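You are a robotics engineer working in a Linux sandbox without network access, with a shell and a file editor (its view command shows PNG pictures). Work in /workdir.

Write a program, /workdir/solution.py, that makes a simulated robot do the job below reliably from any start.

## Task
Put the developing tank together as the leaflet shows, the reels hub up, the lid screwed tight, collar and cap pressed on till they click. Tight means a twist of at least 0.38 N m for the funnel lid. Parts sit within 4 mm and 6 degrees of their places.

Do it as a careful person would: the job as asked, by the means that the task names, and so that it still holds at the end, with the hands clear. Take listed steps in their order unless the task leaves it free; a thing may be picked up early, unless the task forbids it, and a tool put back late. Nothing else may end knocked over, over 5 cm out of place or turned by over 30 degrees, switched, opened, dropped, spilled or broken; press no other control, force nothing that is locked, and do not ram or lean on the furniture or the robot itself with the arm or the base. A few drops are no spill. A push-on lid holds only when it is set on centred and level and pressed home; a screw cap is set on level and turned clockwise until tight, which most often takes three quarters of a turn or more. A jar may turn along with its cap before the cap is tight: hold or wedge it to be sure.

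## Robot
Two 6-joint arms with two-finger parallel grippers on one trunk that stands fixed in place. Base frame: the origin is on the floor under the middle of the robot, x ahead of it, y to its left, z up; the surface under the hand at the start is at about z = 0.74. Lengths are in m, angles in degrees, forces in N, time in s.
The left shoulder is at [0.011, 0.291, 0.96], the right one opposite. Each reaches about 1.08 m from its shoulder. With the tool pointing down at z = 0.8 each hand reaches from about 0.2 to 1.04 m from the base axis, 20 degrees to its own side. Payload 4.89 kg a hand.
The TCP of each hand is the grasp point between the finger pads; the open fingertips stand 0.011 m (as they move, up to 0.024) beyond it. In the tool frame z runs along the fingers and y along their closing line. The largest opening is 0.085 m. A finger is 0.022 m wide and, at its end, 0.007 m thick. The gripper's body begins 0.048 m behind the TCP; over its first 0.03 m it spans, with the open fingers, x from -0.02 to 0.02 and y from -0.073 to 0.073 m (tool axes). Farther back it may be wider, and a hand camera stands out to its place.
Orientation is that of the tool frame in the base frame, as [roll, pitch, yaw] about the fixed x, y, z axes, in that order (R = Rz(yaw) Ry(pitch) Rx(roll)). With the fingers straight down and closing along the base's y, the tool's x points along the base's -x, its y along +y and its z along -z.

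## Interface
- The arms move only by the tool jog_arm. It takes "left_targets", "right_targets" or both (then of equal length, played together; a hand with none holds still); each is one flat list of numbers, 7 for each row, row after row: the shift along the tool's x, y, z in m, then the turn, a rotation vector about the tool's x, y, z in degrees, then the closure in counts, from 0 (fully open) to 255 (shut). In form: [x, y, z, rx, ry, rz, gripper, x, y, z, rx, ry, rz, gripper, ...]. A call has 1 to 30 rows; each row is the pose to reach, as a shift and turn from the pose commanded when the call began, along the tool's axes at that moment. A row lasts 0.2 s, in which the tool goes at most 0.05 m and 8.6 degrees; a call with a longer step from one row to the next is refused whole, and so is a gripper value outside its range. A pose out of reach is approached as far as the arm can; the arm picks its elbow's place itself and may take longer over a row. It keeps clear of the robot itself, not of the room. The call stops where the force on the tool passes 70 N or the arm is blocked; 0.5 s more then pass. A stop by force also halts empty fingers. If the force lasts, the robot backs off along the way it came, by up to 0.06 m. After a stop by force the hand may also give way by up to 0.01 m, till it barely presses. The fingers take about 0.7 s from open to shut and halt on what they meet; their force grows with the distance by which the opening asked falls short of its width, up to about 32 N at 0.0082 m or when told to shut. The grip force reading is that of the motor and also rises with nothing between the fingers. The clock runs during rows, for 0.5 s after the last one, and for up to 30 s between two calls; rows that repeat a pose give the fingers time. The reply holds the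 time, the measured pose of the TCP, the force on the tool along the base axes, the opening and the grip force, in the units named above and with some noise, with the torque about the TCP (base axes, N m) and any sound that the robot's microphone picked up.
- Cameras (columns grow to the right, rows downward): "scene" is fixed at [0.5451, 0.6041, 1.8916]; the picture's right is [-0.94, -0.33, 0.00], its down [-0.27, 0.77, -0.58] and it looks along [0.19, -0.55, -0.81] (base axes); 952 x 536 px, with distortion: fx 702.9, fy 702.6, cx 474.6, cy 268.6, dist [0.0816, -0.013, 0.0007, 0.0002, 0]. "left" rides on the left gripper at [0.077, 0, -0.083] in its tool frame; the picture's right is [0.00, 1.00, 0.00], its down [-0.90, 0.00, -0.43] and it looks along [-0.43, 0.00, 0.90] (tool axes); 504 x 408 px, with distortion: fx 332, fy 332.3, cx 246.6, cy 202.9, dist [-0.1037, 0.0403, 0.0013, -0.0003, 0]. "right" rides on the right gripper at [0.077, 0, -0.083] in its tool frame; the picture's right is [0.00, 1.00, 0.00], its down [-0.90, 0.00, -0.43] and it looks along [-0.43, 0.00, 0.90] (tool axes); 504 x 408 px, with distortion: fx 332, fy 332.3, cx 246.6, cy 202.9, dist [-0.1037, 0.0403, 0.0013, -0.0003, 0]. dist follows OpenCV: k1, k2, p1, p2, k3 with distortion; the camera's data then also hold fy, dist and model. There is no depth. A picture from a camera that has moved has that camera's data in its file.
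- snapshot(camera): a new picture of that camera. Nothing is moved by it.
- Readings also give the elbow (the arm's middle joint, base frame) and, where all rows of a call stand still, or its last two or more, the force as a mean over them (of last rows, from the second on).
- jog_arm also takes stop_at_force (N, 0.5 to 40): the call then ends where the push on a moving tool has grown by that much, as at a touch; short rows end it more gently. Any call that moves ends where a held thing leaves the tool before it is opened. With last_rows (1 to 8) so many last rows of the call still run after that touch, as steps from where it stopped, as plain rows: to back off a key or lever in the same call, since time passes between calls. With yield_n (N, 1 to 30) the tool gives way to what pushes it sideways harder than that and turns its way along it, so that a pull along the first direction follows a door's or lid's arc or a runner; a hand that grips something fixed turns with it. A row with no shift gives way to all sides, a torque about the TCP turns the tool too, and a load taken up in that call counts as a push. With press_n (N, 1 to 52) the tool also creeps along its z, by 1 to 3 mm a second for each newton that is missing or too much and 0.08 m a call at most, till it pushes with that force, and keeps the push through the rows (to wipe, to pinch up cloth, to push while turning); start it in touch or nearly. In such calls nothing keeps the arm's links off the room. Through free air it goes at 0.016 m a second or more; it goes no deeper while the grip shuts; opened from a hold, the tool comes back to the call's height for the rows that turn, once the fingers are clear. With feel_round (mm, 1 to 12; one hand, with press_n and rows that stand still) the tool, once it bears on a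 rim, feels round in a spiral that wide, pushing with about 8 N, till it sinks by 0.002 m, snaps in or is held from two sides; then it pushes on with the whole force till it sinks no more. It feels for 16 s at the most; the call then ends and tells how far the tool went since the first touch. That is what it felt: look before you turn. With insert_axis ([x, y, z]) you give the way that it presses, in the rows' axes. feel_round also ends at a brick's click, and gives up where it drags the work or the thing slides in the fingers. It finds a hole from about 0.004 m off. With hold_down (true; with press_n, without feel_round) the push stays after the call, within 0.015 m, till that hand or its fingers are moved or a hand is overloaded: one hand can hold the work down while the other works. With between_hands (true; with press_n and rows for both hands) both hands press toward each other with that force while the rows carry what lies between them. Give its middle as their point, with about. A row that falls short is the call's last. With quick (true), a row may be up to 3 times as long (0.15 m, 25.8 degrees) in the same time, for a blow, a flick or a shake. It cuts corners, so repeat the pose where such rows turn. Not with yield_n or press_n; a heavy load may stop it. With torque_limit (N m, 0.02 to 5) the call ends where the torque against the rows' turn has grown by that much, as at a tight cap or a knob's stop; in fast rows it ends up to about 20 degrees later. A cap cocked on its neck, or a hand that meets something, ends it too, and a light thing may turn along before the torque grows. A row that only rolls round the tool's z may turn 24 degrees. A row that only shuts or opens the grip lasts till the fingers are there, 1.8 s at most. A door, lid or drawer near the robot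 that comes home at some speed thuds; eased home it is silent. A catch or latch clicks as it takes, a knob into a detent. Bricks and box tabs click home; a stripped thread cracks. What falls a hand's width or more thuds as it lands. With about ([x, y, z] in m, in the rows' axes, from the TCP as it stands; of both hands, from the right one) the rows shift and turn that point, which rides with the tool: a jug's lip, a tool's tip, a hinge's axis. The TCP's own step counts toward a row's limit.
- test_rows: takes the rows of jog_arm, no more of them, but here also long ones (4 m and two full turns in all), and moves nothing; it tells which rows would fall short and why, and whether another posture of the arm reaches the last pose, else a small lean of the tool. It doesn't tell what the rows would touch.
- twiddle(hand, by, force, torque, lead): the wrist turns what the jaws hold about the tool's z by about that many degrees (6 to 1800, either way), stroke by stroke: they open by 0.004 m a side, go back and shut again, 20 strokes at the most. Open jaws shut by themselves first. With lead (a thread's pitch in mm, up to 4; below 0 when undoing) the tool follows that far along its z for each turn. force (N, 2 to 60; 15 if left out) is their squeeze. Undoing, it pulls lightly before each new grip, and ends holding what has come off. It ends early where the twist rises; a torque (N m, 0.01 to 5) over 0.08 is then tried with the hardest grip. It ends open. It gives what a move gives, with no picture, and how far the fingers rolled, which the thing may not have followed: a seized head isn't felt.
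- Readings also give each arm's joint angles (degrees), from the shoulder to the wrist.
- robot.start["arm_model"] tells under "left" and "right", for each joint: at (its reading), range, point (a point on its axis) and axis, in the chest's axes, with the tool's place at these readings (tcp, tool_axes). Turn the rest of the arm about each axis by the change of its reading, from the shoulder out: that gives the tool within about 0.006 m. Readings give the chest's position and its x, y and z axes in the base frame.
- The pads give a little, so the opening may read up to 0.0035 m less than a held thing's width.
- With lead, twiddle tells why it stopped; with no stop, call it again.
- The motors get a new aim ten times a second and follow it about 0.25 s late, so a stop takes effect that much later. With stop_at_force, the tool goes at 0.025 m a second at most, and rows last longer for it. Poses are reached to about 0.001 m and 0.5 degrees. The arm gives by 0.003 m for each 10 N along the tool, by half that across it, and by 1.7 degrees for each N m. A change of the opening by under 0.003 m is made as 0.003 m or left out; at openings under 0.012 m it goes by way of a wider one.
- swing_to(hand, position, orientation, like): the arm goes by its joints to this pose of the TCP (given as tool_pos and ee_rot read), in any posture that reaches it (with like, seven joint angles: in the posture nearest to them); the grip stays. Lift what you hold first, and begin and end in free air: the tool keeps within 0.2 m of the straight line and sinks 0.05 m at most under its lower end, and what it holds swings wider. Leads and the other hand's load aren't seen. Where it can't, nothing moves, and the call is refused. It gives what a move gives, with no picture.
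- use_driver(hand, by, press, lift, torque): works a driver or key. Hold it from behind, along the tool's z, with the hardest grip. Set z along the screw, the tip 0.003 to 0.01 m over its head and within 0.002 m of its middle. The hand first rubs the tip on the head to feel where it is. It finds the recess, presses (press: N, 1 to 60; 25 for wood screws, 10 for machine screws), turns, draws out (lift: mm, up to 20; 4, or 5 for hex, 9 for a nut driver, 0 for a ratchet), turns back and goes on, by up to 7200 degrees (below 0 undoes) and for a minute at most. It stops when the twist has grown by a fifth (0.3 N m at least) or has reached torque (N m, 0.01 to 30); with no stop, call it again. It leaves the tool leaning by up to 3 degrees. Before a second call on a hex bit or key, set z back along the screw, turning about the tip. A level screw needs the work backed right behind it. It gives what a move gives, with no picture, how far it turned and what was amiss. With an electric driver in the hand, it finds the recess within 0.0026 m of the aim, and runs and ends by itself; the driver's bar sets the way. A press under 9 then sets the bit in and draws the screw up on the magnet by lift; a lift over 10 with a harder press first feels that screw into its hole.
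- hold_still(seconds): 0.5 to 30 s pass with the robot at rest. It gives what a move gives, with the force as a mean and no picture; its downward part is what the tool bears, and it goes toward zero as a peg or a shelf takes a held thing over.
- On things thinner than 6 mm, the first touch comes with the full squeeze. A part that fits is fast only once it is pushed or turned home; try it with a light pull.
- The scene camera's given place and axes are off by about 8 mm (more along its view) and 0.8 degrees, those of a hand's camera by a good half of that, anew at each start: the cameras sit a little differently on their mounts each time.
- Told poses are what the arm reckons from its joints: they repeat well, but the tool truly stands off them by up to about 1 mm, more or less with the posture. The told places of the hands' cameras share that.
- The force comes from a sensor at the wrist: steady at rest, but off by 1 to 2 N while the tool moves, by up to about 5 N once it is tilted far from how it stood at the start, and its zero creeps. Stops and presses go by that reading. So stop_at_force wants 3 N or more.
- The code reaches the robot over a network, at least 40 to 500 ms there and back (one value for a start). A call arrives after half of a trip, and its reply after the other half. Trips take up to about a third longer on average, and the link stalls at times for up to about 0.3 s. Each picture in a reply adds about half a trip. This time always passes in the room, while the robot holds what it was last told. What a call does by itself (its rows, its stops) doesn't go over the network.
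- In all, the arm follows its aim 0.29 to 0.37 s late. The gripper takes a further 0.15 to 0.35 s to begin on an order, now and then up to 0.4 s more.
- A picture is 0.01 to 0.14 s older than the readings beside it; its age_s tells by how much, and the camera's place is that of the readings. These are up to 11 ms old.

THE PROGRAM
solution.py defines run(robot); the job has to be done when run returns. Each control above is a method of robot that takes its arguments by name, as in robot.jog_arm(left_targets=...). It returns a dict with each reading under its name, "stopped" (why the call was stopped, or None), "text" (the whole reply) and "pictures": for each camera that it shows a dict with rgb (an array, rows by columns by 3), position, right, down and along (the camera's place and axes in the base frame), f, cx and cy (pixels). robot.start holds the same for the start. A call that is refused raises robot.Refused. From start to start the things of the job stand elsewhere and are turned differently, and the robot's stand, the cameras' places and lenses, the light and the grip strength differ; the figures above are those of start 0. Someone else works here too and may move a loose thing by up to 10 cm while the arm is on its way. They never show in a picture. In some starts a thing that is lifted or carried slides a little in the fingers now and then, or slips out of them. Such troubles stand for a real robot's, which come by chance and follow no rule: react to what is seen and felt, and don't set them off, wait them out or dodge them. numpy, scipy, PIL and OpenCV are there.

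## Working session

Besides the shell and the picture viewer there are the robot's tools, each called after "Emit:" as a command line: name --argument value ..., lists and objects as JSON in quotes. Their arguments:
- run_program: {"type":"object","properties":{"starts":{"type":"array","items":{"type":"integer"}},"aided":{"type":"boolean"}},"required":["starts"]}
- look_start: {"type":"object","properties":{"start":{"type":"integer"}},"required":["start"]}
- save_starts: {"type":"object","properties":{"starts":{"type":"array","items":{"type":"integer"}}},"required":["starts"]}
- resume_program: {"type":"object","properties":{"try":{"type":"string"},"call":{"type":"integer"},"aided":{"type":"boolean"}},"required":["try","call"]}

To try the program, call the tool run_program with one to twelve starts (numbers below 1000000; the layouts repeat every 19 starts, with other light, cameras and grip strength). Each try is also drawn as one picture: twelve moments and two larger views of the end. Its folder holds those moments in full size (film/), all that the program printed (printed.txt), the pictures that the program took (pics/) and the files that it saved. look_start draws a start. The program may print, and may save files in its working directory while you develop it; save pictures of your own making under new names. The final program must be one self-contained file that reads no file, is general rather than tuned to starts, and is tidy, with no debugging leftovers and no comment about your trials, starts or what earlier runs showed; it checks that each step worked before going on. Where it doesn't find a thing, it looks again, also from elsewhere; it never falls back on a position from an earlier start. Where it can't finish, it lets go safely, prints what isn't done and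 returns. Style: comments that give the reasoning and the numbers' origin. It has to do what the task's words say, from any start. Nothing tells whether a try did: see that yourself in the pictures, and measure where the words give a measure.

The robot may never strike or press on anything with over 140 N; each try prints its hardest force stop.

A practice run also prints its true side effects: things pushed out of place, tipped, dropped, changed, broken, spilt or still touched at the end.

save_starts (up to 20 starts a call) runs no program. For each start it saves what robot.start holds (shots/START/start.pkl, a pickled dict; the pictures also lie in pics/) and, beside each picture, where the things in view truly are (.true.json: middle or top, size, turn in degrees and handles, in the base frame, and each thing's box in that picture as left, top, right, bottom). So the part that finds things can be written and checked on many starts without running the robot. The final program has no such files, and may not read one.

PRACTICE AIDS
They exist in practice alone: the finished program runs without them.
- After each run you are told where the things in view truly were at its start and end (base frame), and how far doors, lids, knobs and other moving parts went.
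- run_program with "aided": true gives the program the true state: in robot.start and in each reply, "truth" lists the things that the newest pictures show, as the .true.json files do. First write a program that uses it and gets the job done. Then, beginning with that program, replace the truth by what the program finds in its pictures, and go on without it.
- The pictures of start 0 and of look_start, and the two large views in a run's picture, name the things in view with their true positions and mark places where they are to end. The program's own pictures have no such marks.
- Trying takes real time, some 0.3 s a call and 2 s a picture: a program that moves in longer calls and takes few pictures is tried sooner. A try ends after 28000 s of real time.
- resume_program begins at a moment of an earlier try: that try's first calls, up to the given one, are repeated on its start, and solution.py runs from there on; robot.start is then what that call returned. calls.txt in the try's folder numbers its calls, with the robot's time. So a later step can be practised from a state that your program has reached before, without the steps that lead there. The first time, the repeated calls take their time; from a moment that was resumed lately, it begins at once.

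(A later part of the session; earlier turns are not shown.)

```bash
cd /workdir; cat dev/p2b_find.py; cat dev/p3_plan.py
```

```text
# ----------------------------------------------------------------------- fitting and finding

LEVEL = np.eye(3)[:2]
PITCH = 0.004
GRID = np.stack(np.meshgrid(np.arange(0.56, 1.22, PITCH), np.arange(-0.66, 0.66, PITCH), indexing="ij"), -1)


def grid_at(z):
    return np.dstack([GRID, np.full(GRID.shape[:2], z)])


def adjust(part, sightings, shifts=LEVEL, turns=()):
    """Shift the part along these directions, and turn it about these axes through its top, till
    the model meets the edges found.  Edges over half a grain off count less and less."""
    if sum(len(s.uv) for s in sightings) < 8:
        return
    top, axis, n = part.p + part.shape.height * part.axis, part.axis, len(shifts)

    def misses(x):
        part.axis = turn(x[n:] @ np.array(turns) * 20) @ axis if len(turns) else axis
        part.p = top + x[:n] @ np.array(shifts) - part.shape.height * part.axis
        return np.concatenate([s.misses(part) for s in sightings] + [x / 0.01])

    misses(least_squares(misses, np.zeros(n + len(turns)), loss="cauchy", f_scale=0.5, x_scale=1e-3).x)


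def sight(part, view, others=(), within=0.004, shifts=LEVEL, turns=(), **features):
    """Fit a copy of the part to one view, from up to `within` metres off.  One that lies on the
    table may point another way, too."""
    trial = Part(part.kind, part.p, part.axis)
    turns = [UP] if shifts is LEVEL and not part.upright() else turns
    pixels = within * view.focal[0] / np.linalg.norm(view.camera()[0] - part.p - part.shape.height * part.axis)
    for slide, window in ((pixels, 3.0), (0, 2.0)):
        seen = Sighting(trial, view, others, slide, window, **features)
        adjust(trial, [seen], shifts, turns)
    return seen


def confirm(part, views, others, within):
    """The sightings that bear out a part at about this place, and their weight less that of the
    views which should show it and don't.  A true part has some 70 % of its edges in place, the
    best chance match about 35 %.  A camera not yet calibrated may be off in height, too."""
    seen = [sight(part, v, others, within, LEVEL if v.mount.any() else np.eye(3)) for v in views if v.shows(part)]
    good = [s for s in seen if s.shown > 0.25 and s.quality() > 0.5]
    return good, sum(s.shown * (s.quality() - 0.5) * (1.0 if s in good else 0.3) for s in seen)


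def disc(radius):
    reach = int(np.ceil(radius / PITCH))
    cells = np.clip(radius / PITCH + 0.5 - np.hypot(*np.mgrid[-reach:reach + 1, -reach:reach + 1]), 0, 1)
    return cells.astype(np.float32)


def round_cells(radius):
    return (disc(radius) > 0.5).astype(np.uint8)


def footprints(shape, axis):
    """Level patches (cells round the foot's middle, height) that a part fills when seen from
    above: its discs or, if it lies, its side view."""
    if axis[2] > 0.9:
        return [(np.pad(disc(radius - 0.001), 4), z) for radius, z in shape.discs]
    reach = int((shape.height + 0.02) / PITCH)
    x, y = PITCH * np.mgrid[-reach:reach + 1, -reach:reach + 1]
    along, beside = x * axis[0] + y * axis[1], np.abs(y * axis[0] - x * axis[1])
    cells = np.any([(beside < outer) & (along > foot) & (along < top) for outer, _, foot, top in shape.tubes], axis=0)
    return [(cells.astype(np.float32), shape.lying[0] + shape.lying[1] * shape.height / 2)]


def likely_places(shape, views, slack, foot, axes):
    """Score every place on the table for each of these axes.  Each picture is laid onto the
    heights of the part's footprints, which must be filled with its colour, while a band round them
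    is largely free of it.  slack allows for cameras that disagree."""
    laid = []
    for view in views:
        places = [view.project(grid_at(foot + z)) for _, z in footprints(shape, axes[0])]
        laid.append([(sample(view.tints[shape.colour] * view.free, uv), sample(view.free, uv)) for uv in places])
    scores = []
    for axis in axes:
        patches = [(inner, cv2.dilate(inner, round_cells(0.014)) - cv2.dilate(inner, round_cells(0.004)))
                   for inner, _ in footprints(shape, axis)]
        total, weight = np.zeros(GRID.shape[:2]), np.full(GRID.shape[:2], 0.5)
        for layers in laid:
            fills, shown = [], []
            for (coloured, free), kernels in zip(layers, patches):
                seen = [cv2.filter2D(free, -1, k / k.sum()) for k in kernels]
                fill, beside = (cv2.filter2D(coloured, -1, k / k.sum()) / (share + 0.05) for k, share in zip(kernels, seen))
                fills.append(fill - 0.7 * beside)
                shown.append(seen[0])
            seen = np.clip(2 * np.min(shown, axis=0) - 0.7, 0, 1)
            total += cv2.dilate(np.clip(np.min(fills, axis=0), 0, 1) * seen, round_cells(slack))
            weight += seen
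        scores.append(cv2.GaussianBlur(total / weight, (0, 0), 1.0))
    return np.array(scores)


def find(kind, views, others, slack=0.002, foot=TABLE, lying=False):
    """The part of this kind that the views bear out best, with its sightings and their weight, or
    None.  The other parts' places are left out."""
    shape, axes, lift = SHAPES[kind], [UP], 0.0
    if lying:
        lift, slope = shape.lying
        axes = [unit(np.array([np.cos(a), np.sin(a), slope])) for a in np.radians(np.arange(0, 360, 5))]
    score = likely_places(shape, views, slack, foot, axes)
    for x, y, radius, _ in [column for other in others for column in other.columns()[:1]] if foot == TABLE else ():
        score[:, np.linalg.norm(GRID - (x, y), axis=2) < 0.8 * (radius + shape.radius * (not lying))] = 0
    best, least, floor = None, 0.1, max(0.08, 0.4 * score.max())
    for _ in range(4):
        if score.max() < floor:
            break
        way, *index = np.unravel_index(score.argmax(), score.shape)
        place = GRID[tuple(index)]
        score[:, np.linalg.norm(GRID - place, axis=2) < 0.01 + shape.radius / 2] = 0
        part = Part(kind, [*place, foot + lift], axes[way])
        good, weight = confirm(part, views, others, 2 * slack + 0.005)
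        if good and weight > least:
            part.p[:2] = np.median([s.part.p[:2] for s in good], axis=0)
            adjust(part, good, turns=[UP] if lying else ())
            best, least = (part, good, weight), weight
    return best


def calibrate(found, mounts):
    """Solve for the cameras' mounts and the parts' places together (found: parts with their
    sightings).  The mounts are known to about 0.6 degrees and 5 mm."""
    def misses(x):
        for mount, value in zip(mounts, x.reshape(-1)[:6 * len(mounts)].reshape(-1, 6)):
            mount[:] = value
        for (part, _), place in zip(found, x[6 * len(mounts):].reshape(-1, 2)):
            part.p[:2] = place
        prior = [mount / np.repeat([0.01, 0.005], 3) for mount in mounts]
        return np.concatenate([s.misses(part) for part, seen in found for s in seen] + prior)

    start = np.concatenate(list(mounts) + [part.p[:2] for part, _ in found])
    misses(least_squares(misses, start, loss="soft_l1", f_scale=0.5, x_scale=1e-3, max_nfev=20).x)


# -------------------------------------------------------------------------------- planning

class Grip:
    """How a part is held: the width that the fingers then read, the height of their tips over the
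    part's foot, the opening to come with, and how far beside the part's axis they close.  A part
    that lies is gripped `along` its axis, and the tips' height counts from the table."""

    def __init__(self, width, tip, opening, aside=0.0, along=0.0):
        self.width, self.tip, self.opening, self.aside, self.along = width, tip, opening, aside, along

    def pose(self, part, yaw, pitch):
        """A leaning finger (22 mm wide) keeps its low corner at the tips' height, near the axis."""
        R, lean = tool_axes(yaw, pitch), abs(np.sin(np.radians(pitch)))
        corner = part.p + self.tip * part.axis
        if not part.upright():
            corner = np.r_[(part.p + self.along * part.axis)[:2], TABLE + self.tip]
        tips = corner + UP * (0.011 - 0.008 * lean) * lean - 0.008 * lean * np.sign(pitch) * R[:, 0]
        return pose(tips - tip_length(self.width) * R[:, 2] + self.aside * R[:, 1], yaw, pitch)

    def hover(self, part, yaw, pitch):
        """The pose to look from and to come from: the tips 35 mm short of the part's top."""
        return self.pose(part, yaw, pitch) - np.r_[self.depth(part) * tool_axes(yaw, pitch)[:, 2], 0, 0]

    def depth(self, part):
        return (part.shape.height if part.upright() else 0.024) - self.tip + 0.035


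GRIPS = {
    "tank": Grip(0.005, 0.120, 0.03, aside=0.0504),     # by its wall
    "column": Grip(0.025, 0.108, 0.05),
    "reel": Grip(0.034, 0.0435, 0.06),                  # by its hub, just over the flange
    "collar": Grip(0.0365, 0.002, 0.06),
    "lid": Grip(0.0477, 0.018, 0.075),                  # by its neck
    "rod": Grip(0.019, 0.051, 0.045),                   # by its head
    "cap": Grip(0.056, 0.003, 0.085),
}
# To stand a toppled part up it is taken near its top; the other grips only serve to move it.
LYING_GRIPS = {"column": [Grip(0.025, 0.002, 0.05, along=0.12), Grip(0.025, 0.006, 0.04, along=0.08),
                          Grip(0.025, 0.01, 0.04, along=0.04)],
               "rod": [Grip(0.019, 0.002, 0.045, along=0.056), Grip(0.011, 0.002, 0.025, along=0.025)]}
CLOSED_TANK_GRIP = Grip(0.0477, 0.15, 0.075)            # by the lid's neck

# Balls (x, y, z, radius; tool axes) round the gripper's body, the wrist and the camera.
HAND = np.array([(0, 0, -0.09, 0.042), (0, 0, -0.13, 0.045), (0, 0, -0.18, 0.05), (0, 0, -0.24, 0.065),
                 (0.08, 0, -0.097, 0.033), (0.05, 0, -0.13, 0.03)])
CLUTTER_TOP = TABLE + 0.033     # what isn't a part is taken to be as high as the rod's holder


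def finger_balls(opening):
    y, tip = opening / 2, tip_length(opening)
    return np.array([(0, side * out, z, radius) for side in (1, -1) for out, z, radius in
                     ((y + 0.002, tip - 0.01, 0.012), (y + 0.005, tip - 0.03, 0.013),
                      (y + 0.012, tip - 0.055, 0.02), (0.035 + y / 3, -0.063, 0.025))])


def gap_to_columns(balls, columns):
    """The least gap between balls (x, y, z, radius) and upright cylinders (x, y, radius, top)."""
    if not len(columns):
        return 1.0
    flat = np.linalg.norm(balls[:, None, :2] - columns[:, :2], axis=2) - columns[:, 2]
    return (np.hypot(np.maximum(flat, 0), np.maximum(balls[:, 2:3] - columns[:, 3], 0)) - balls[:, 3:]).min()


def columns_of(parts):
    return np.array([column for part in parts for column in part.columns()]).reshape(-1, 4)


def hanging(load, q):
    """How far a load's lowest point lies under the TCP at a pose."""
    return -load.moved(np.zeros(3), tool_axes(q[3], q[4])).lowest()


def cell(xy):
    index = np.clip(np.round((xy - GRID[0, 0]) / PITCH).astype(int), 0, np.array(GRID.shape[:2]) - 1)
    return index[..., 0], index[..., 1]


def distance_to(mask):
    return PITCH * cv2.distanceTransform((~mask).astype(np.uint8), cv2.DIST_L2, 5)


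class Room:
    """The obstacles as they are known now.  target is the part to be gripped or set down: only
    the fingers may come near it."""

    def __init__(self, parts, ground, target=None, whim=None):
        self.whim = whim
        self.columns = columns_of([p for p in parts if p is not target])
        self.target = columns_of([target] if target else [])
        self.clutter, self.ground = distance_to(ground < 0), ground
        # The leaflet leans back behind the parts; nothing of the arm goes farther out than they do.
        self.back = max([1.03] + [p.p[0] + p.shape.radius for p in parts if p is target])

    def gap(self, arm, q, opening, load=None):
        """The least gap between the arm at a pose, with what it holds, and anything else."""
        R = tool_axes(q[3], q[4])
        fingers, hand = (np.c_[q[:3] + b[:, :3] @ R.T, b[:, 3]] for b in (finger_balls(opening), HAND))
        elbow, end, wrist, _ = arm.links(q)[0]
        forearm = [(*(end + share * (elbow - end)), 0.06) for share in (0, 0.2, 0.4, 0.7)]
        body = np.vstack([hand, (*wrist, 0.065), forearm])
        balls = np.vstack([fingers, body])
        over_clutter = np.hypot(self.clutter[cell(balls[:, :2])], np.maximum(balls[:, 2] - CLUTTER_TOP, 0))
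        behind = self.back + 0.45 * (balls[:, 2] - TABLE) - balls[:, 0]
        gaps = [gap_to_columns(balls, self.columns), gap_to_columns(body, self.target),
                (np.minimum(over_clutter, behind) - balls[:, 3]).min(), (body[:, 2] - body[:, 3]).min() - TABLE]
        if load:
            held = load.moved(q[:3], R)
            for x, y, radius, _ in held.columns()[::1 if held.upright() else 3]:
                gaps.append(gap_to_columns(np.array([[x, y, held.lowest(), 0]]), self.columns + [0, 0, radius, 0]))
        return min(gaps)

    def grasps(self, arm, part, grip, pitches):
        """The ways (cost, yaw, pitch) in which an arm can grip or set down a part, best first:
        little lean, then up to 25 mm of room."""
        heading = np.degrees(np.arctan2(part.axis[1], part.axis[0]))
        ways = []
        for pitch in pitches:
            for yaw in np.arange(-210, 211, 15) if part.upright() else heading + np.arange(-360, 361, 180):
                poses = grip.pose(part, yaw, pitch), grip.hover(part, yaw, pitch)
                if all(arm.reaches(q) for q in (*poses, poses[0] + [0, 0, 0.03, 0, 0])):
                    gap = min(self.gap(arm, q, grip.opening) for q in poses)
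                    if gap > 0.003:
                        cost = abs(pitch) / 50 - 30 * min(gap, 0.025) + abs(yaw) / 2000
                        cost += 0.3 * (pitch > 0 and not part.upright())    # the camera would see it end on
                        ways.append((cost + (self.whim.uniform(0, 0.5) if self.whim else 0), yaw, pitch))
        return sorted(ways)

    def clearance(self):
        """How far each place on the table is from anything that isn't bare table."""
        gap = distance_to(self.ground <= 0) + 0.01
        for x, y, radius, _ in self.columns:
            gap = np.minimum(gap, np.linalg.norm(GRID - (x, y), axis=2) - radius)
        return gap

    def hazard(self, part):
        """How bad each place is for a part to fall on: 0.05 in the open, 0.3 where it would graze
        something or the table's edge, and up to 4 beyond.  A part that topples needs 30 mm more."""
        spare = self.clearance() - part.shape.girth - (0.03 if part.shape.lying else 0)
        return 0.05 + np.clip(0.5 - spare / 0.06, 0, 2) ** 2

    def bend(self, arm, start, goal):
        """The corner of the way across.  A load is carried round other things rather than over them."""
        ends, corners = np.array([start[:2], goal[:2]]), GRID[::6, ::6].reshape(-1, 2)
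        if not arm.load or np.linalg.norm(ends[1] - ends[0]) < 0.05:
            return (start + goal) / 2
        reach = max(0.8, *np.linalg.norm(ends - arm.base[:2], axis=1))
        corners = np.vstack([ends.mean(0), corners[np.linalg.norm(corners - arm.base[:2], axis=1) < reach]])
        legs = corners - ends[:, None]
        passed = self.hazard(arm.load)[cell(ends[:, None] + np.linspace(0, 1, 30)[:, None, None, None] * legs)]
        lengths = np.linalg.norm(legs, axis=2)
        best = np.argmin((lengths * passed.mean(0)).sum(0))
        return np.r_[corners[best], (start + (goal - start) * lengths[0, best] / lengths[:, best].sum())[2:]]

    def route(self, arm, goal):
        """A path that goes up, across and down, as low as leaves 15 mm of room on the way across.
        Where a pose is out of reach, it is drawn in towards the arm's base."""
        start = arm.plan
        opening = max(arm.opening, FULL_OPEN * (1 - arm.closure / 255))
        ends = [min(self.gap(arm, q, opening, arm.load), 0.004) - 0.001 for q in (start, goal)]
        # Across, the tips or the load stay over the low parts (66 mm), wherever these may be.
        below = max(hanging(arm.load, q) for q in (start, goal)) if arm.load else 0.03
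        far = np.linalg.norm(goal[:2] - start[:2]) > 0.02 or np.abs(goal[3:] - start[3:]).max() > 5
        across = [start, self.bend(arm, start, goal), goal]
        for height in np.arange(max(start[2], goal[2], TABLE + 0.08 + below if far else 0), 1.2, 0.015):
            corners = [start, *(pose((*q[:2], height), *q[3:]) for q in across), goal]
            legs = [[self.within_reach(arm, q) for q in between(a, b, 0.02, 3.7)] for a, b in zip(corners, corners[1:])]
            gaps = [min([self.gap(arm, q, opening, arm.load) for q in leg], default=1) for leg in legs]
            if gaps[0] >= ends[0] and min(gaps[1:3]) >= (0.015 if far else min(ends)) and gaps[3] >= ends[1]:
                return [q for leg in legs for q in (leg[::-2][::-1])]
        return None

    @staticmethod
    def within_reach(arm, q):
        inward = np.r_[0.003 * unit((arm.base - q[:3]) * [1, 1, 0]), 0, 0]
        while arm.links(q)[1] > 0.992:
            q = q + inward
        return q

    def spots(self, radius):
        """Places on bare table where something of this radius would be at least 20 mm from
        anything else, with that gap."""
        places, gap = GRID[::3, ::3], self.clearance()[::3, ::3] - radius
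        good = (gap > 0.02) & (places[..., 0] + radius < 1.0)
        return places[good], gap[good]
```

```bash
cd /workdir; cat dev/p4_bench.py
```

```text
# ------------------------------------------------------------- looking, moving, picking up

KINDS = ("lid", "reel", "reel", "collar", "tank", "column", "cap", "rod")    # the plainest to see first
# Poses for the left arm, mirrored for the right: straight down over the table's front, and leaning
# out over its back.  Their yaws differ widely, which is what tells a camera's mount.
SURVEY = [(0.68, 0.42, 1.10, 0, 0), (0.92, 0.40, 1.07, 150, -25), (0.88, 0.10, 1.07, 135, -25),
          (0.68, 0.12, 1.10, 0, 0), (0.80, 0.25, 1.00, -90, 0)]
SECOND_LOOK = [(0.70, 0.50, 0.98, -30, 0), (0.95, 0.48, 0.99, 170, -25), (0.95, 0.22, 0.99, 150, -25),
               (0.90, 0.02, 0.99, 135, -25), (0.72, 0.02, 0.98, 30, 0), (0.72, 0.27, 0.98, 0, 0)]
PARKED = (0.55, 0.55, 1.10, 0, 0)
MIRROR = np.array([1, -1, 1, -1, 1])
LEANS = (0, 10, 20, 30, 40)     # degrees; a hand that leans outwards reaches farther
TOUCH = 4.0     # N; the wrist's reading is off by up to 2 N while it moves


class Bench:
    """What is known of the table, and how the arms move things about on it."""

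    def __init__(self, robot):
        self.robot = robot
        self.arms = [Arm(robot, side) for side in ("left", "right")]
        self.busy = list(self.arms)     # the arms that are not parked
        self.loose = []                 # parts that stand on the table, the tank among them
        self.fitted = []                # parts that are in or on the tank
        self.lifted = None              # the part in a hand, at the place that it was taken from
        self.astray = None              # a part that has left the hand and hasn't been seen since
        self.vouched = None             # a part that was missed from close by, but then found unmoved
        self.whim = None                # after repeated setbacks, a random generator that varies the grasps
        self.ground = np.zeros(GRID.shape[:2], int)     # 1 bare, -1 taken by something else, 0 not seen

    @property
    def tank(self):
        return next((p for p in self.loose if p.kind == "tank"), None)

    def besides(self, part=None):
        """The other parts on the table."""
        return [p for p in self.loose + (self.fitted if self.tank else []) if p is not part]

    def neighbours(self, part):
        """The other parts, less those that would move along with this one."""
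        return [p for p in self.besides(part) if part is not self.tank or p in self.loose]

    def room(self, target=None):
        return Room(self.neighbours(target), self.ground, target, self.whim)

    def mark(self, part):
        """What a part is seen by: itself, but the tank by its lid once that is on."""
        return next((p for p in self.fitted if p.kind == "lid" and part.kind == "tank"), part)

    def grip_for(self, part):
        if self.mark(part) is not part:
            return CLOSED_TANK_GRIP
        return GRIPS[part.kind] if part.upright() else LYING_GRIPS[part.kind][0]

    def place(self, part, p, axis=UP):
        """Note a part's new place; what is fitted goes along with the tank."""
        for other in self.fitted if part.kind == "tank" else ():
            other.p = other.p + p - part.p
        part.p, part.axis = np.array(p), axis

    def place_by_mark(self, part, seen):
        self.place(part, part.p + seen.p - self.mark(part).p, seen.axis)

    # -- moving

    def park(self, arm):
        if arm in self.busy:
            self.move(arm, np.array(PARKED) * (1 if arm.side == "left" else MIRROR))
            self.busy.remove(arm)

    def travel(self, arm, goal):
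        """Bring an arm to a pose; only one arm is over the table at a time."""
        for other in self.arms:
            if other is not arm:
                self.park(other)
        self.busy = [arm]
        self.move(arm, goal)

    def move(self, arm, goal):
        path = self.room().route(arm, goal)
        if path is None:
            raise Setback("no free way for the arm")
        if not arm.follow(path or [goal]):
            raise Setback("the arm was stopped: " + arm.stopped)
        arm.rest = arm.force[2], arm.torque[2]

    # -- looking

    def look(self, arm):
        view = View(arm.picture(), arm)
        keep_view(view, arm)
        if arm.load:
            self.watch_load(arm, view)
            view.free = view.uncovered([arm.held()])
        return view

    def fit_load(self, arm, view, slide=0.0, pivot=0):
        """The load's sighting, from a start that much lower and so many degrees round the fingertips.
        Between flat pads it can sink, and turn about their closing line; the rod shows too little of
        itself to tell a slight turn."""
        tips, R = arm.p + 0.015 * arm.R[:, 2], turn(np.radians(pivot) * arm.R[:, 1])
        trial = arm.held().moved(tips - R @ tips - slide * UP, R)
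        return sight(trial, view, self.loose, 0.001, [UP], [arm.R[:, 1]] if pivot or trial.kind != "rod" else [])

    def watch_load(self, arm, view):
        """Follow the load if it has slid in the fingers; one that was lifted by its end may swing far.
        The fit is compared with one made while the part still stood on the table, so that the
        model's own errors drop out."""
        starts = [(slide, 0) for slide in np.arange(0, 0.021, 0.002)]
        if arm.hold.along:
            starts = [(slide, pivot) for slide in (0, 0.004) for pivot in range(-35, 36, 5)]
        fits = [self.fit_load(arm, view, *start) for start in starts]
        seen = fits[np.argmax([fit.quality() - 5 * slide - 0.1 * bool(pivot) for fit, (slide, pivot) in zip(fits, starts)])]
        now = arm.own(seen.part)
        note('load', now.kind, arm.opening, (now.p + arm.bias[0] - arm.load.p) * 1e3, 'tilt', np.degrees(now.axis + arm.bias[1] - arm.load.axis)[0].round(1), round(seen.shown, 2), round(seen.quality(), 2), 'was', truth_error(arm.held()))
        if seen.quality() > 0.5:
            arm.load = Part(now.kind, now.p + arm.bias[0], unit(now.axis + arm.bias[1]))
        note('   now', truth_error(arm.held()))

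    def note_ground(self, view):
        """Keep what a view shows of the table between the parts.  A place is taken if something
        shows both at its foot and at the clutter's height."""
        shown = view.uncovered(self.besides())
        foot, top = (view.project(grid_at(z)) for z in (TABLE, CLUTTER_TOP - 0.006))
        self.ground[sample(view.bare * shown, foot) > 0.9] = 1
        self.ground[np.minimum(sample(view.taken * shown, foot), sample(view.taken * shown, top)) > 0.9] = -1
        for x, y, radius, _ in columns_of(self.loose):
            self.ground[np.linalg.norm(GRID - (x, y), axis=2) < radius + 0.004] = 1

    def tour(self, poses):
        views = []
        for arm in self.arms:
            for q in poses:
                self.travel(arm, np.array(q) * (1 if arm.side == "left" else MIRROR))
                views.append(self.look(arm))
        return views

    def survey(self):
        """Find all parts, and calibrate both hand cameras on them."""
        views, mounts, found = [], [arm.mount for arm in self.arms], []
        for poses in (SURVEY, SECOND_LOOK):
            if len(found) < 3:
                views, found = views + self.tour(poses), []
                for kind in KINDS[:5]:
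                    hit = find(kind, views, [part for part, _ in found], slack=0.008)
                    found += [hit[:2]] if hit else []
        if len(found) < 3:
            raise GiveUp("the parts can't be found on the table")
        calibrate(found, mounts)
        for view in views:
            view.free = view.unmasked()
        self.loose, missing = [part for part, _ in found], list(KINDS)
        for part in self.loose:
            missing.remove(part.kind)
        for kind in missing:
            self.loose.append(self.search(kind, views, self.loose, [SECOND_LOOK]))
        calibrate([(p, confirm(p, views, self.besides(p), 0.003)[0]) for p in self.loose], mounts)
        for view in views:
            self.note_ground(view)

    def search(self, kind, views, others, tours, foot=TABLE, fallen=False):
        """Find a part, standing or toppled, in these views.  Failing that, they are replaced by
        those of one tour after the other."""
        for poses in [None, *tours]:
            if poses:
                views[:] = self.tour(poses)
            hits = [find(kind, views, others, foot=foot)]
            if SHAPES[kind].lying and (fallen or not hits[0]):
                hits.append(find(kind, views, others, lying=True))
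            if any(hits):
                return max(filter(None, hits), key=lambda hit: hit[2])[0]
        raise GiveUp("the " + kind + " can't be found")

    def refind(self, arm, part):
        """Look for a part that has left its place: from high over it, then everywhere."""
        mark = self.mark(part)
        self.travel(arm, Room.within_reach(arm, pose((*part.p[:2], 1.06), arm.plan[3], np.clip(arm.plan[4], -25, 25))))
        views = [self.look(arm)]
        seen = self.search(mark.kind, views, self.neighbours(part), [SURVEY, SECOND_LOOK],
                           TABLE if mark is part else mark.p[2], fallen=True)
        note('refound', part.kind, (seen.p - mark.p) * 1e3, seen.axis, truth_error(seen))
        self.place_by_mark(part, seen)
        for view in views:
            self.note_ground(view)

    def spot(self, arm, part):
        """Look at a part from close by, correct its place and return the view.  One that is over
        3 mm off may still be on the move, so it takes a second look.  One that doesn't show is looked
        for; if that finds it unmoved, it only shows badly from here, and next time that is let pass."""
        vouched, self.vouched = self.vouched is part, None
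        for _ in range(3):
            view, mark = self.look(arm), self.mark(part)
            seen = sight(mark, view, self.besides(mark), 0.007)
            note('spot', mark.kind, (seen.part.p - mark.p) * 1e3, round(seen.shown, 2), round(seen.quality(), 2), truth_error(seen.part))
            if seen.shown < 0.2 or seen.quality() < 0.5:
                break
            moved = np.linalg.norm(seen.part.p - mark.p)
            self.place_by_mark(part, seen.part)
            if moved < 0.003:
                self.note_ground(view)
                return view
        if vouched:
            return view
        before = part.p
        self.refind(arm, part)
        self.vouched = part if np.linalg.norm(part.p - before) < 0.002 else None
        raise Setback("the " + part.kind + " wasn't seen where it had been")

    # -- handling

    def grasp(self, arm, part, grip, yaw, pitch):
        """Grip a loose part, and measure how it sits in the fingers."""
        arm.closure = counts(grip.opening)
        self.travel(arm, grip.hover(part, yaw, pitch))
        self.spot(arm, part)
        path = [grip.hover(part, yaw, pitch), grip.pose(part, yaw, pitch)]
        if not arm.follow(path, stop_at_force=TOUCH + 1) and np.linalg.norm(arm.p - path[1][:3]) > 0.003:
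            arm.follow(path[:1])
            raise Setback("the fingers met something on the way to the " + part.kind)
        arm.grip(0)
        if abs(arm.opening - grip.width) > 0.003:
            arm.grip(grip.opening)
            arm.follow(path[:1])
            raise Setback("the " + part.kind + " wasn't gripped well")
        # The fingers centre the part along their closing line.
        across = arm.R[:, 1]
        off = across @ (arm.p - part.p - grip.along * part.axis) - grip.aside
        self.place(part, part.p + off * across * [1, 1, 0], part.axis)
        view, mark = self.look(arm), self.mark(part)
        seen = sight(mark, view, self.besides(mark))
        note('gripped', part.kind, arm.opening, (seen.part.p - mark.p) * 1e3, round(seen.shown, 2), round(seen.quality(), 2), truth_error(seen.part))
        if seen.quality() > 0.45:
            self.place_by_mark(part, seen.part)
        self.loose.remove(part)
        self.lifted, arm.load, arm.hold = part, arm.own(part), grip
        fit = self.fit_load(arm, view)
        own = arm.own(fit.part if fit.quality() > 0.45 else part)
        arm.bias = arm.load.p - own.p, arm.load.axis - own.axis

    def pick(self, arm, part, grip, yaw, pitch):
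        """Grip a part and lift it.  One that has come to rest against another is first drawn 6 mm
        clear of it: on its way up it would catch under a fin, a flange or the lid."""
        self.grasp(arm, part, grip, yaw, pitch)
        own, others = columns_of([part]), self.room().columns
        if len(others) and part.lowest() < TABLE + 0.01:
            apart = own[:, None, :2] - others[:, :2]
            gaps = np.linalg.norm(apart, axis=2) - own[:, 2:3] - others[:, 2]
            away = max(0.006 - gaps.min(), 0) * unit(apart.reshape(-1, 2)[gaps.argmin()])
            if away.any():
                arm.follow([Room.within_reach(arm, arm.plan + [*away, 0.004, 0, 0])], stop_at_force=2 * TOUCH)
        arm.rise(0.02)

    @staticmethod
    def carrying(load, foot, yaw, axis=UP):
        """The pose that holds a load with its foot at this place and its axis this way."""
        pitch = upright_pitch(load.axis) - upright_pitch(axis @ tool_axes(yaw, 0))
        return pose(foot - tool_axes(yaw, pitch) @ load.p, yaw, pitch)

    def lower(self, arm, touches, deepest, enough):
        """Lower the load till it is at the deepest height or meets something; True if it is then
        low enough.  A stop takes 0.25 s, so round the heights where it may touch it goes at 10 mm/s."""
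        start = z = arm.plan[2] - hanging(arm.load, arm.plan) - TABLE
        path = []
        while z > deepest:
            slow = [touch + 0.006 for touch in touches if touch - 0.004 < z]
            z = max(deepest, z - 0.002 if any(z <= begin + 1e-6 for begin in slow) else max([z - 0.04] + slow))
            path.append(arm.plan + [0, 0, z - start, 0, 0])
        arm.follow(path, stop_at_force=TOUCH)
        note('lowered', arm.load.kind, round(arm.held().lowest() - TABLE, 4), enough, arm.force)
        if arm.held().lowest() > TABLE + enough:
            self.look(arm)      # it may have slid in the fingers, and so be lower than thought
        return arm.held().lowest() <= TABLE + enough

    def unload(self, arm, height=TABLE, axis=UP):
        """Take the load off the arm's books, as resting under the hand with its foot at this height."""
        part, self.lifted = self.lifted, None
        self.place(part, np.r_[arm.held().p[:2], height], axis)
        arm.load = None
        return part

    def set_down(self, arm, there, yaws):
        """Put the load on the table as planned, at the best of these (cost, yaw, pitch) that takes
        little turning."""
        yaw = min(yaws, key=lambda way: way[0] + abs(way[1] - arm.plan[3]) / 600)[1]
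        over = there.p + 0.025 * UP
        self.travel(arm, self.carrying(arm.load, over, yaw, there.axis))
        self.look(arm)
        arm.follow([self.carrying(arm.load, over, yaw, there.axis)])
        if not self.lower(arm, [0], -0.004, 0.005):
            self.ground[np.linalg.norm(GRID - there.p[:2], axis=2) < 0.02] = -1
            arm.rise(0.02)
            raise Setback("something is in the way on the table")
        self.loose.append(self.unload(arm, there.p[2], there.axis))
        arm.grip(arm.hold.opening)
        arm.back_off(self.grip_for(self.loose[-1]).depth(there))

    def berth(self, arm, part, grip, own_axis, pitch, worth, suits):
        """The best free place where an arm can put a part down at this pitch (own_axis is the
        part's axis in the tool's frame): the part as it would be there, and the ways to get it so.
        worth rates places, and suits(part, room) must hold.  None if there is no such place."""
        others, shape = self.neighbours(part), part.shape
        axes = [tool_axes(yaw, pitch) @ own_axis for yaw in range(0, 360, 45)]
        if axes[0][2] > 0.9:
            axes, grip, radius, lift = [UP], self.grip_for(part) if part.upright() else GRIPS[part.kind], shape.girth, 0
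        else:
            radius, lift = shape.height / 2 + 0.01, shape.lying[0]
        places, gaps = Room(others, self.ground).spots(radius)
        places = places[np.argsort(-worth(places) - 3 * np.minimum(gaps, 0.04))]
        near = np.linalg.norm(places - arm.base[:2], axis=1) < 0.9 + 0.004 * abs(pitch)
        for place in places[near][:60]:
            for axis in axes:
                there = Part(part.kind, [*(place - axis[:2] * shape.height / 2), TABLE + lift], axis)
                room = Room(others, self.ground, there)
                ways = room.grasps(arm, there, grip, [pitch]) if suits(there, room) else []
                ways = [way for way in ways if axis @ tool_axes(*way[1:]) @ own_axis > 0.9]
                if ways:
                    return there, ways
        return None

    def shift(self, part, grip, leans, worth, suits, lying=False):
        """Put a part at a better place, upright or left lying, with the first of these leans of the
        hand that reaches both; False if none does."""
        room = self.room(part)
        for lean in leans:
            options = {}
            for arm in self.arms:
                for cost, yaw, pitch in room.grasps(arm, part, grip, {lean, -lean}):
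                    own_axis = part.axis @ tool_axes(yaw, pitch)
                    options.setdefault((arm, round(upright_pitch(own_axis))), (cost, yaw, pitch, own_axis))
            for (arm, upright), (_, yaw, pitch, own_axis) in sorted(options.items(), key=lambda option: option[1][0]):
                down = pitch if lying else upright
                berth = abs(down) < 85 and self.berth(arm, part, grip, own_axis, down, worth, suits)
                if berth:
                    note('relay', part.kind, arm.side, yaw, pitch, down, berth[0].p, berth[0].axis)
                    self.pick(arm, part, grip, yaw, pitch)
                    self.set_down(arm, *berth)
                    return True
        return False

    def relay(self, part, worth, suits):
        """Bring a part a step nearer to standing at a place that suits.  A toppled one is turned up
        on the way, with the hand leaning by about 45 degrees first one way, then the other; where
        it doesn't lie right for that, it is laid anew.  If it is hemmed in, a neighbour has to go."""
        def can_stand(there, room):
            return any(abs(upright_pitch(there.axis @ tool_axes(yaw, pitch))) < 60 for arm in self.arms
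                       for _, yaw, pitch in room.grasps(arm, there, self.grip_for(there), [45, -45]))

        def away(places):
            return np.minimum(np.linalg.norm(places - part.p[:2], axis=1), 0.2) - np.linalg.norm(places - other.p[:2], axis=1) / 3

        if self.shift(part, self.grip_for(part), LEANS if part.upright() else (45, 30), worth, suits):
            return
        for grip in () if part.upright() else LYING_GRIPS[part.kind]:
            if self.shift(part, grip, LEANS, worth, can_stand, lying=True):
                return
        middle = part.p + part.axis * part.shape.height / 2
        for other in sorted(self.loose, key=lambda p: np.linalg.norm((p.p - middle)[:2]) - p.shape.girth):
            close = np.linalg.norm((other.p - middle)[:2]) - other.shape.girth < 0.1
            if other is not part and close and self.shift(other, self.grip_for(other), LEANS, away, lambda *_: True):
                return
        raise GiveUp("the " + part.kind + " is out of reach")

    def put_away(self, arm):
        """Put the load down at a free place nearby: upright, or else as it is."""
        for pitch in (upright_pitch(arm.load.axis), arm.plan[4]):
            berth = abs(pitch) < 85 and self.berth(arm, self.lifted, arm.hold, arm.load.axis, pitch,
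                                                   lambda places: -np.linalg.norm(places - arm.p[:2], axis=1), lambda *_: True)
            if berth:
                return self.set_down(arm, *berth)
        raise GiveUp("there is no room to put the " + arm.load.kind + " down")
```

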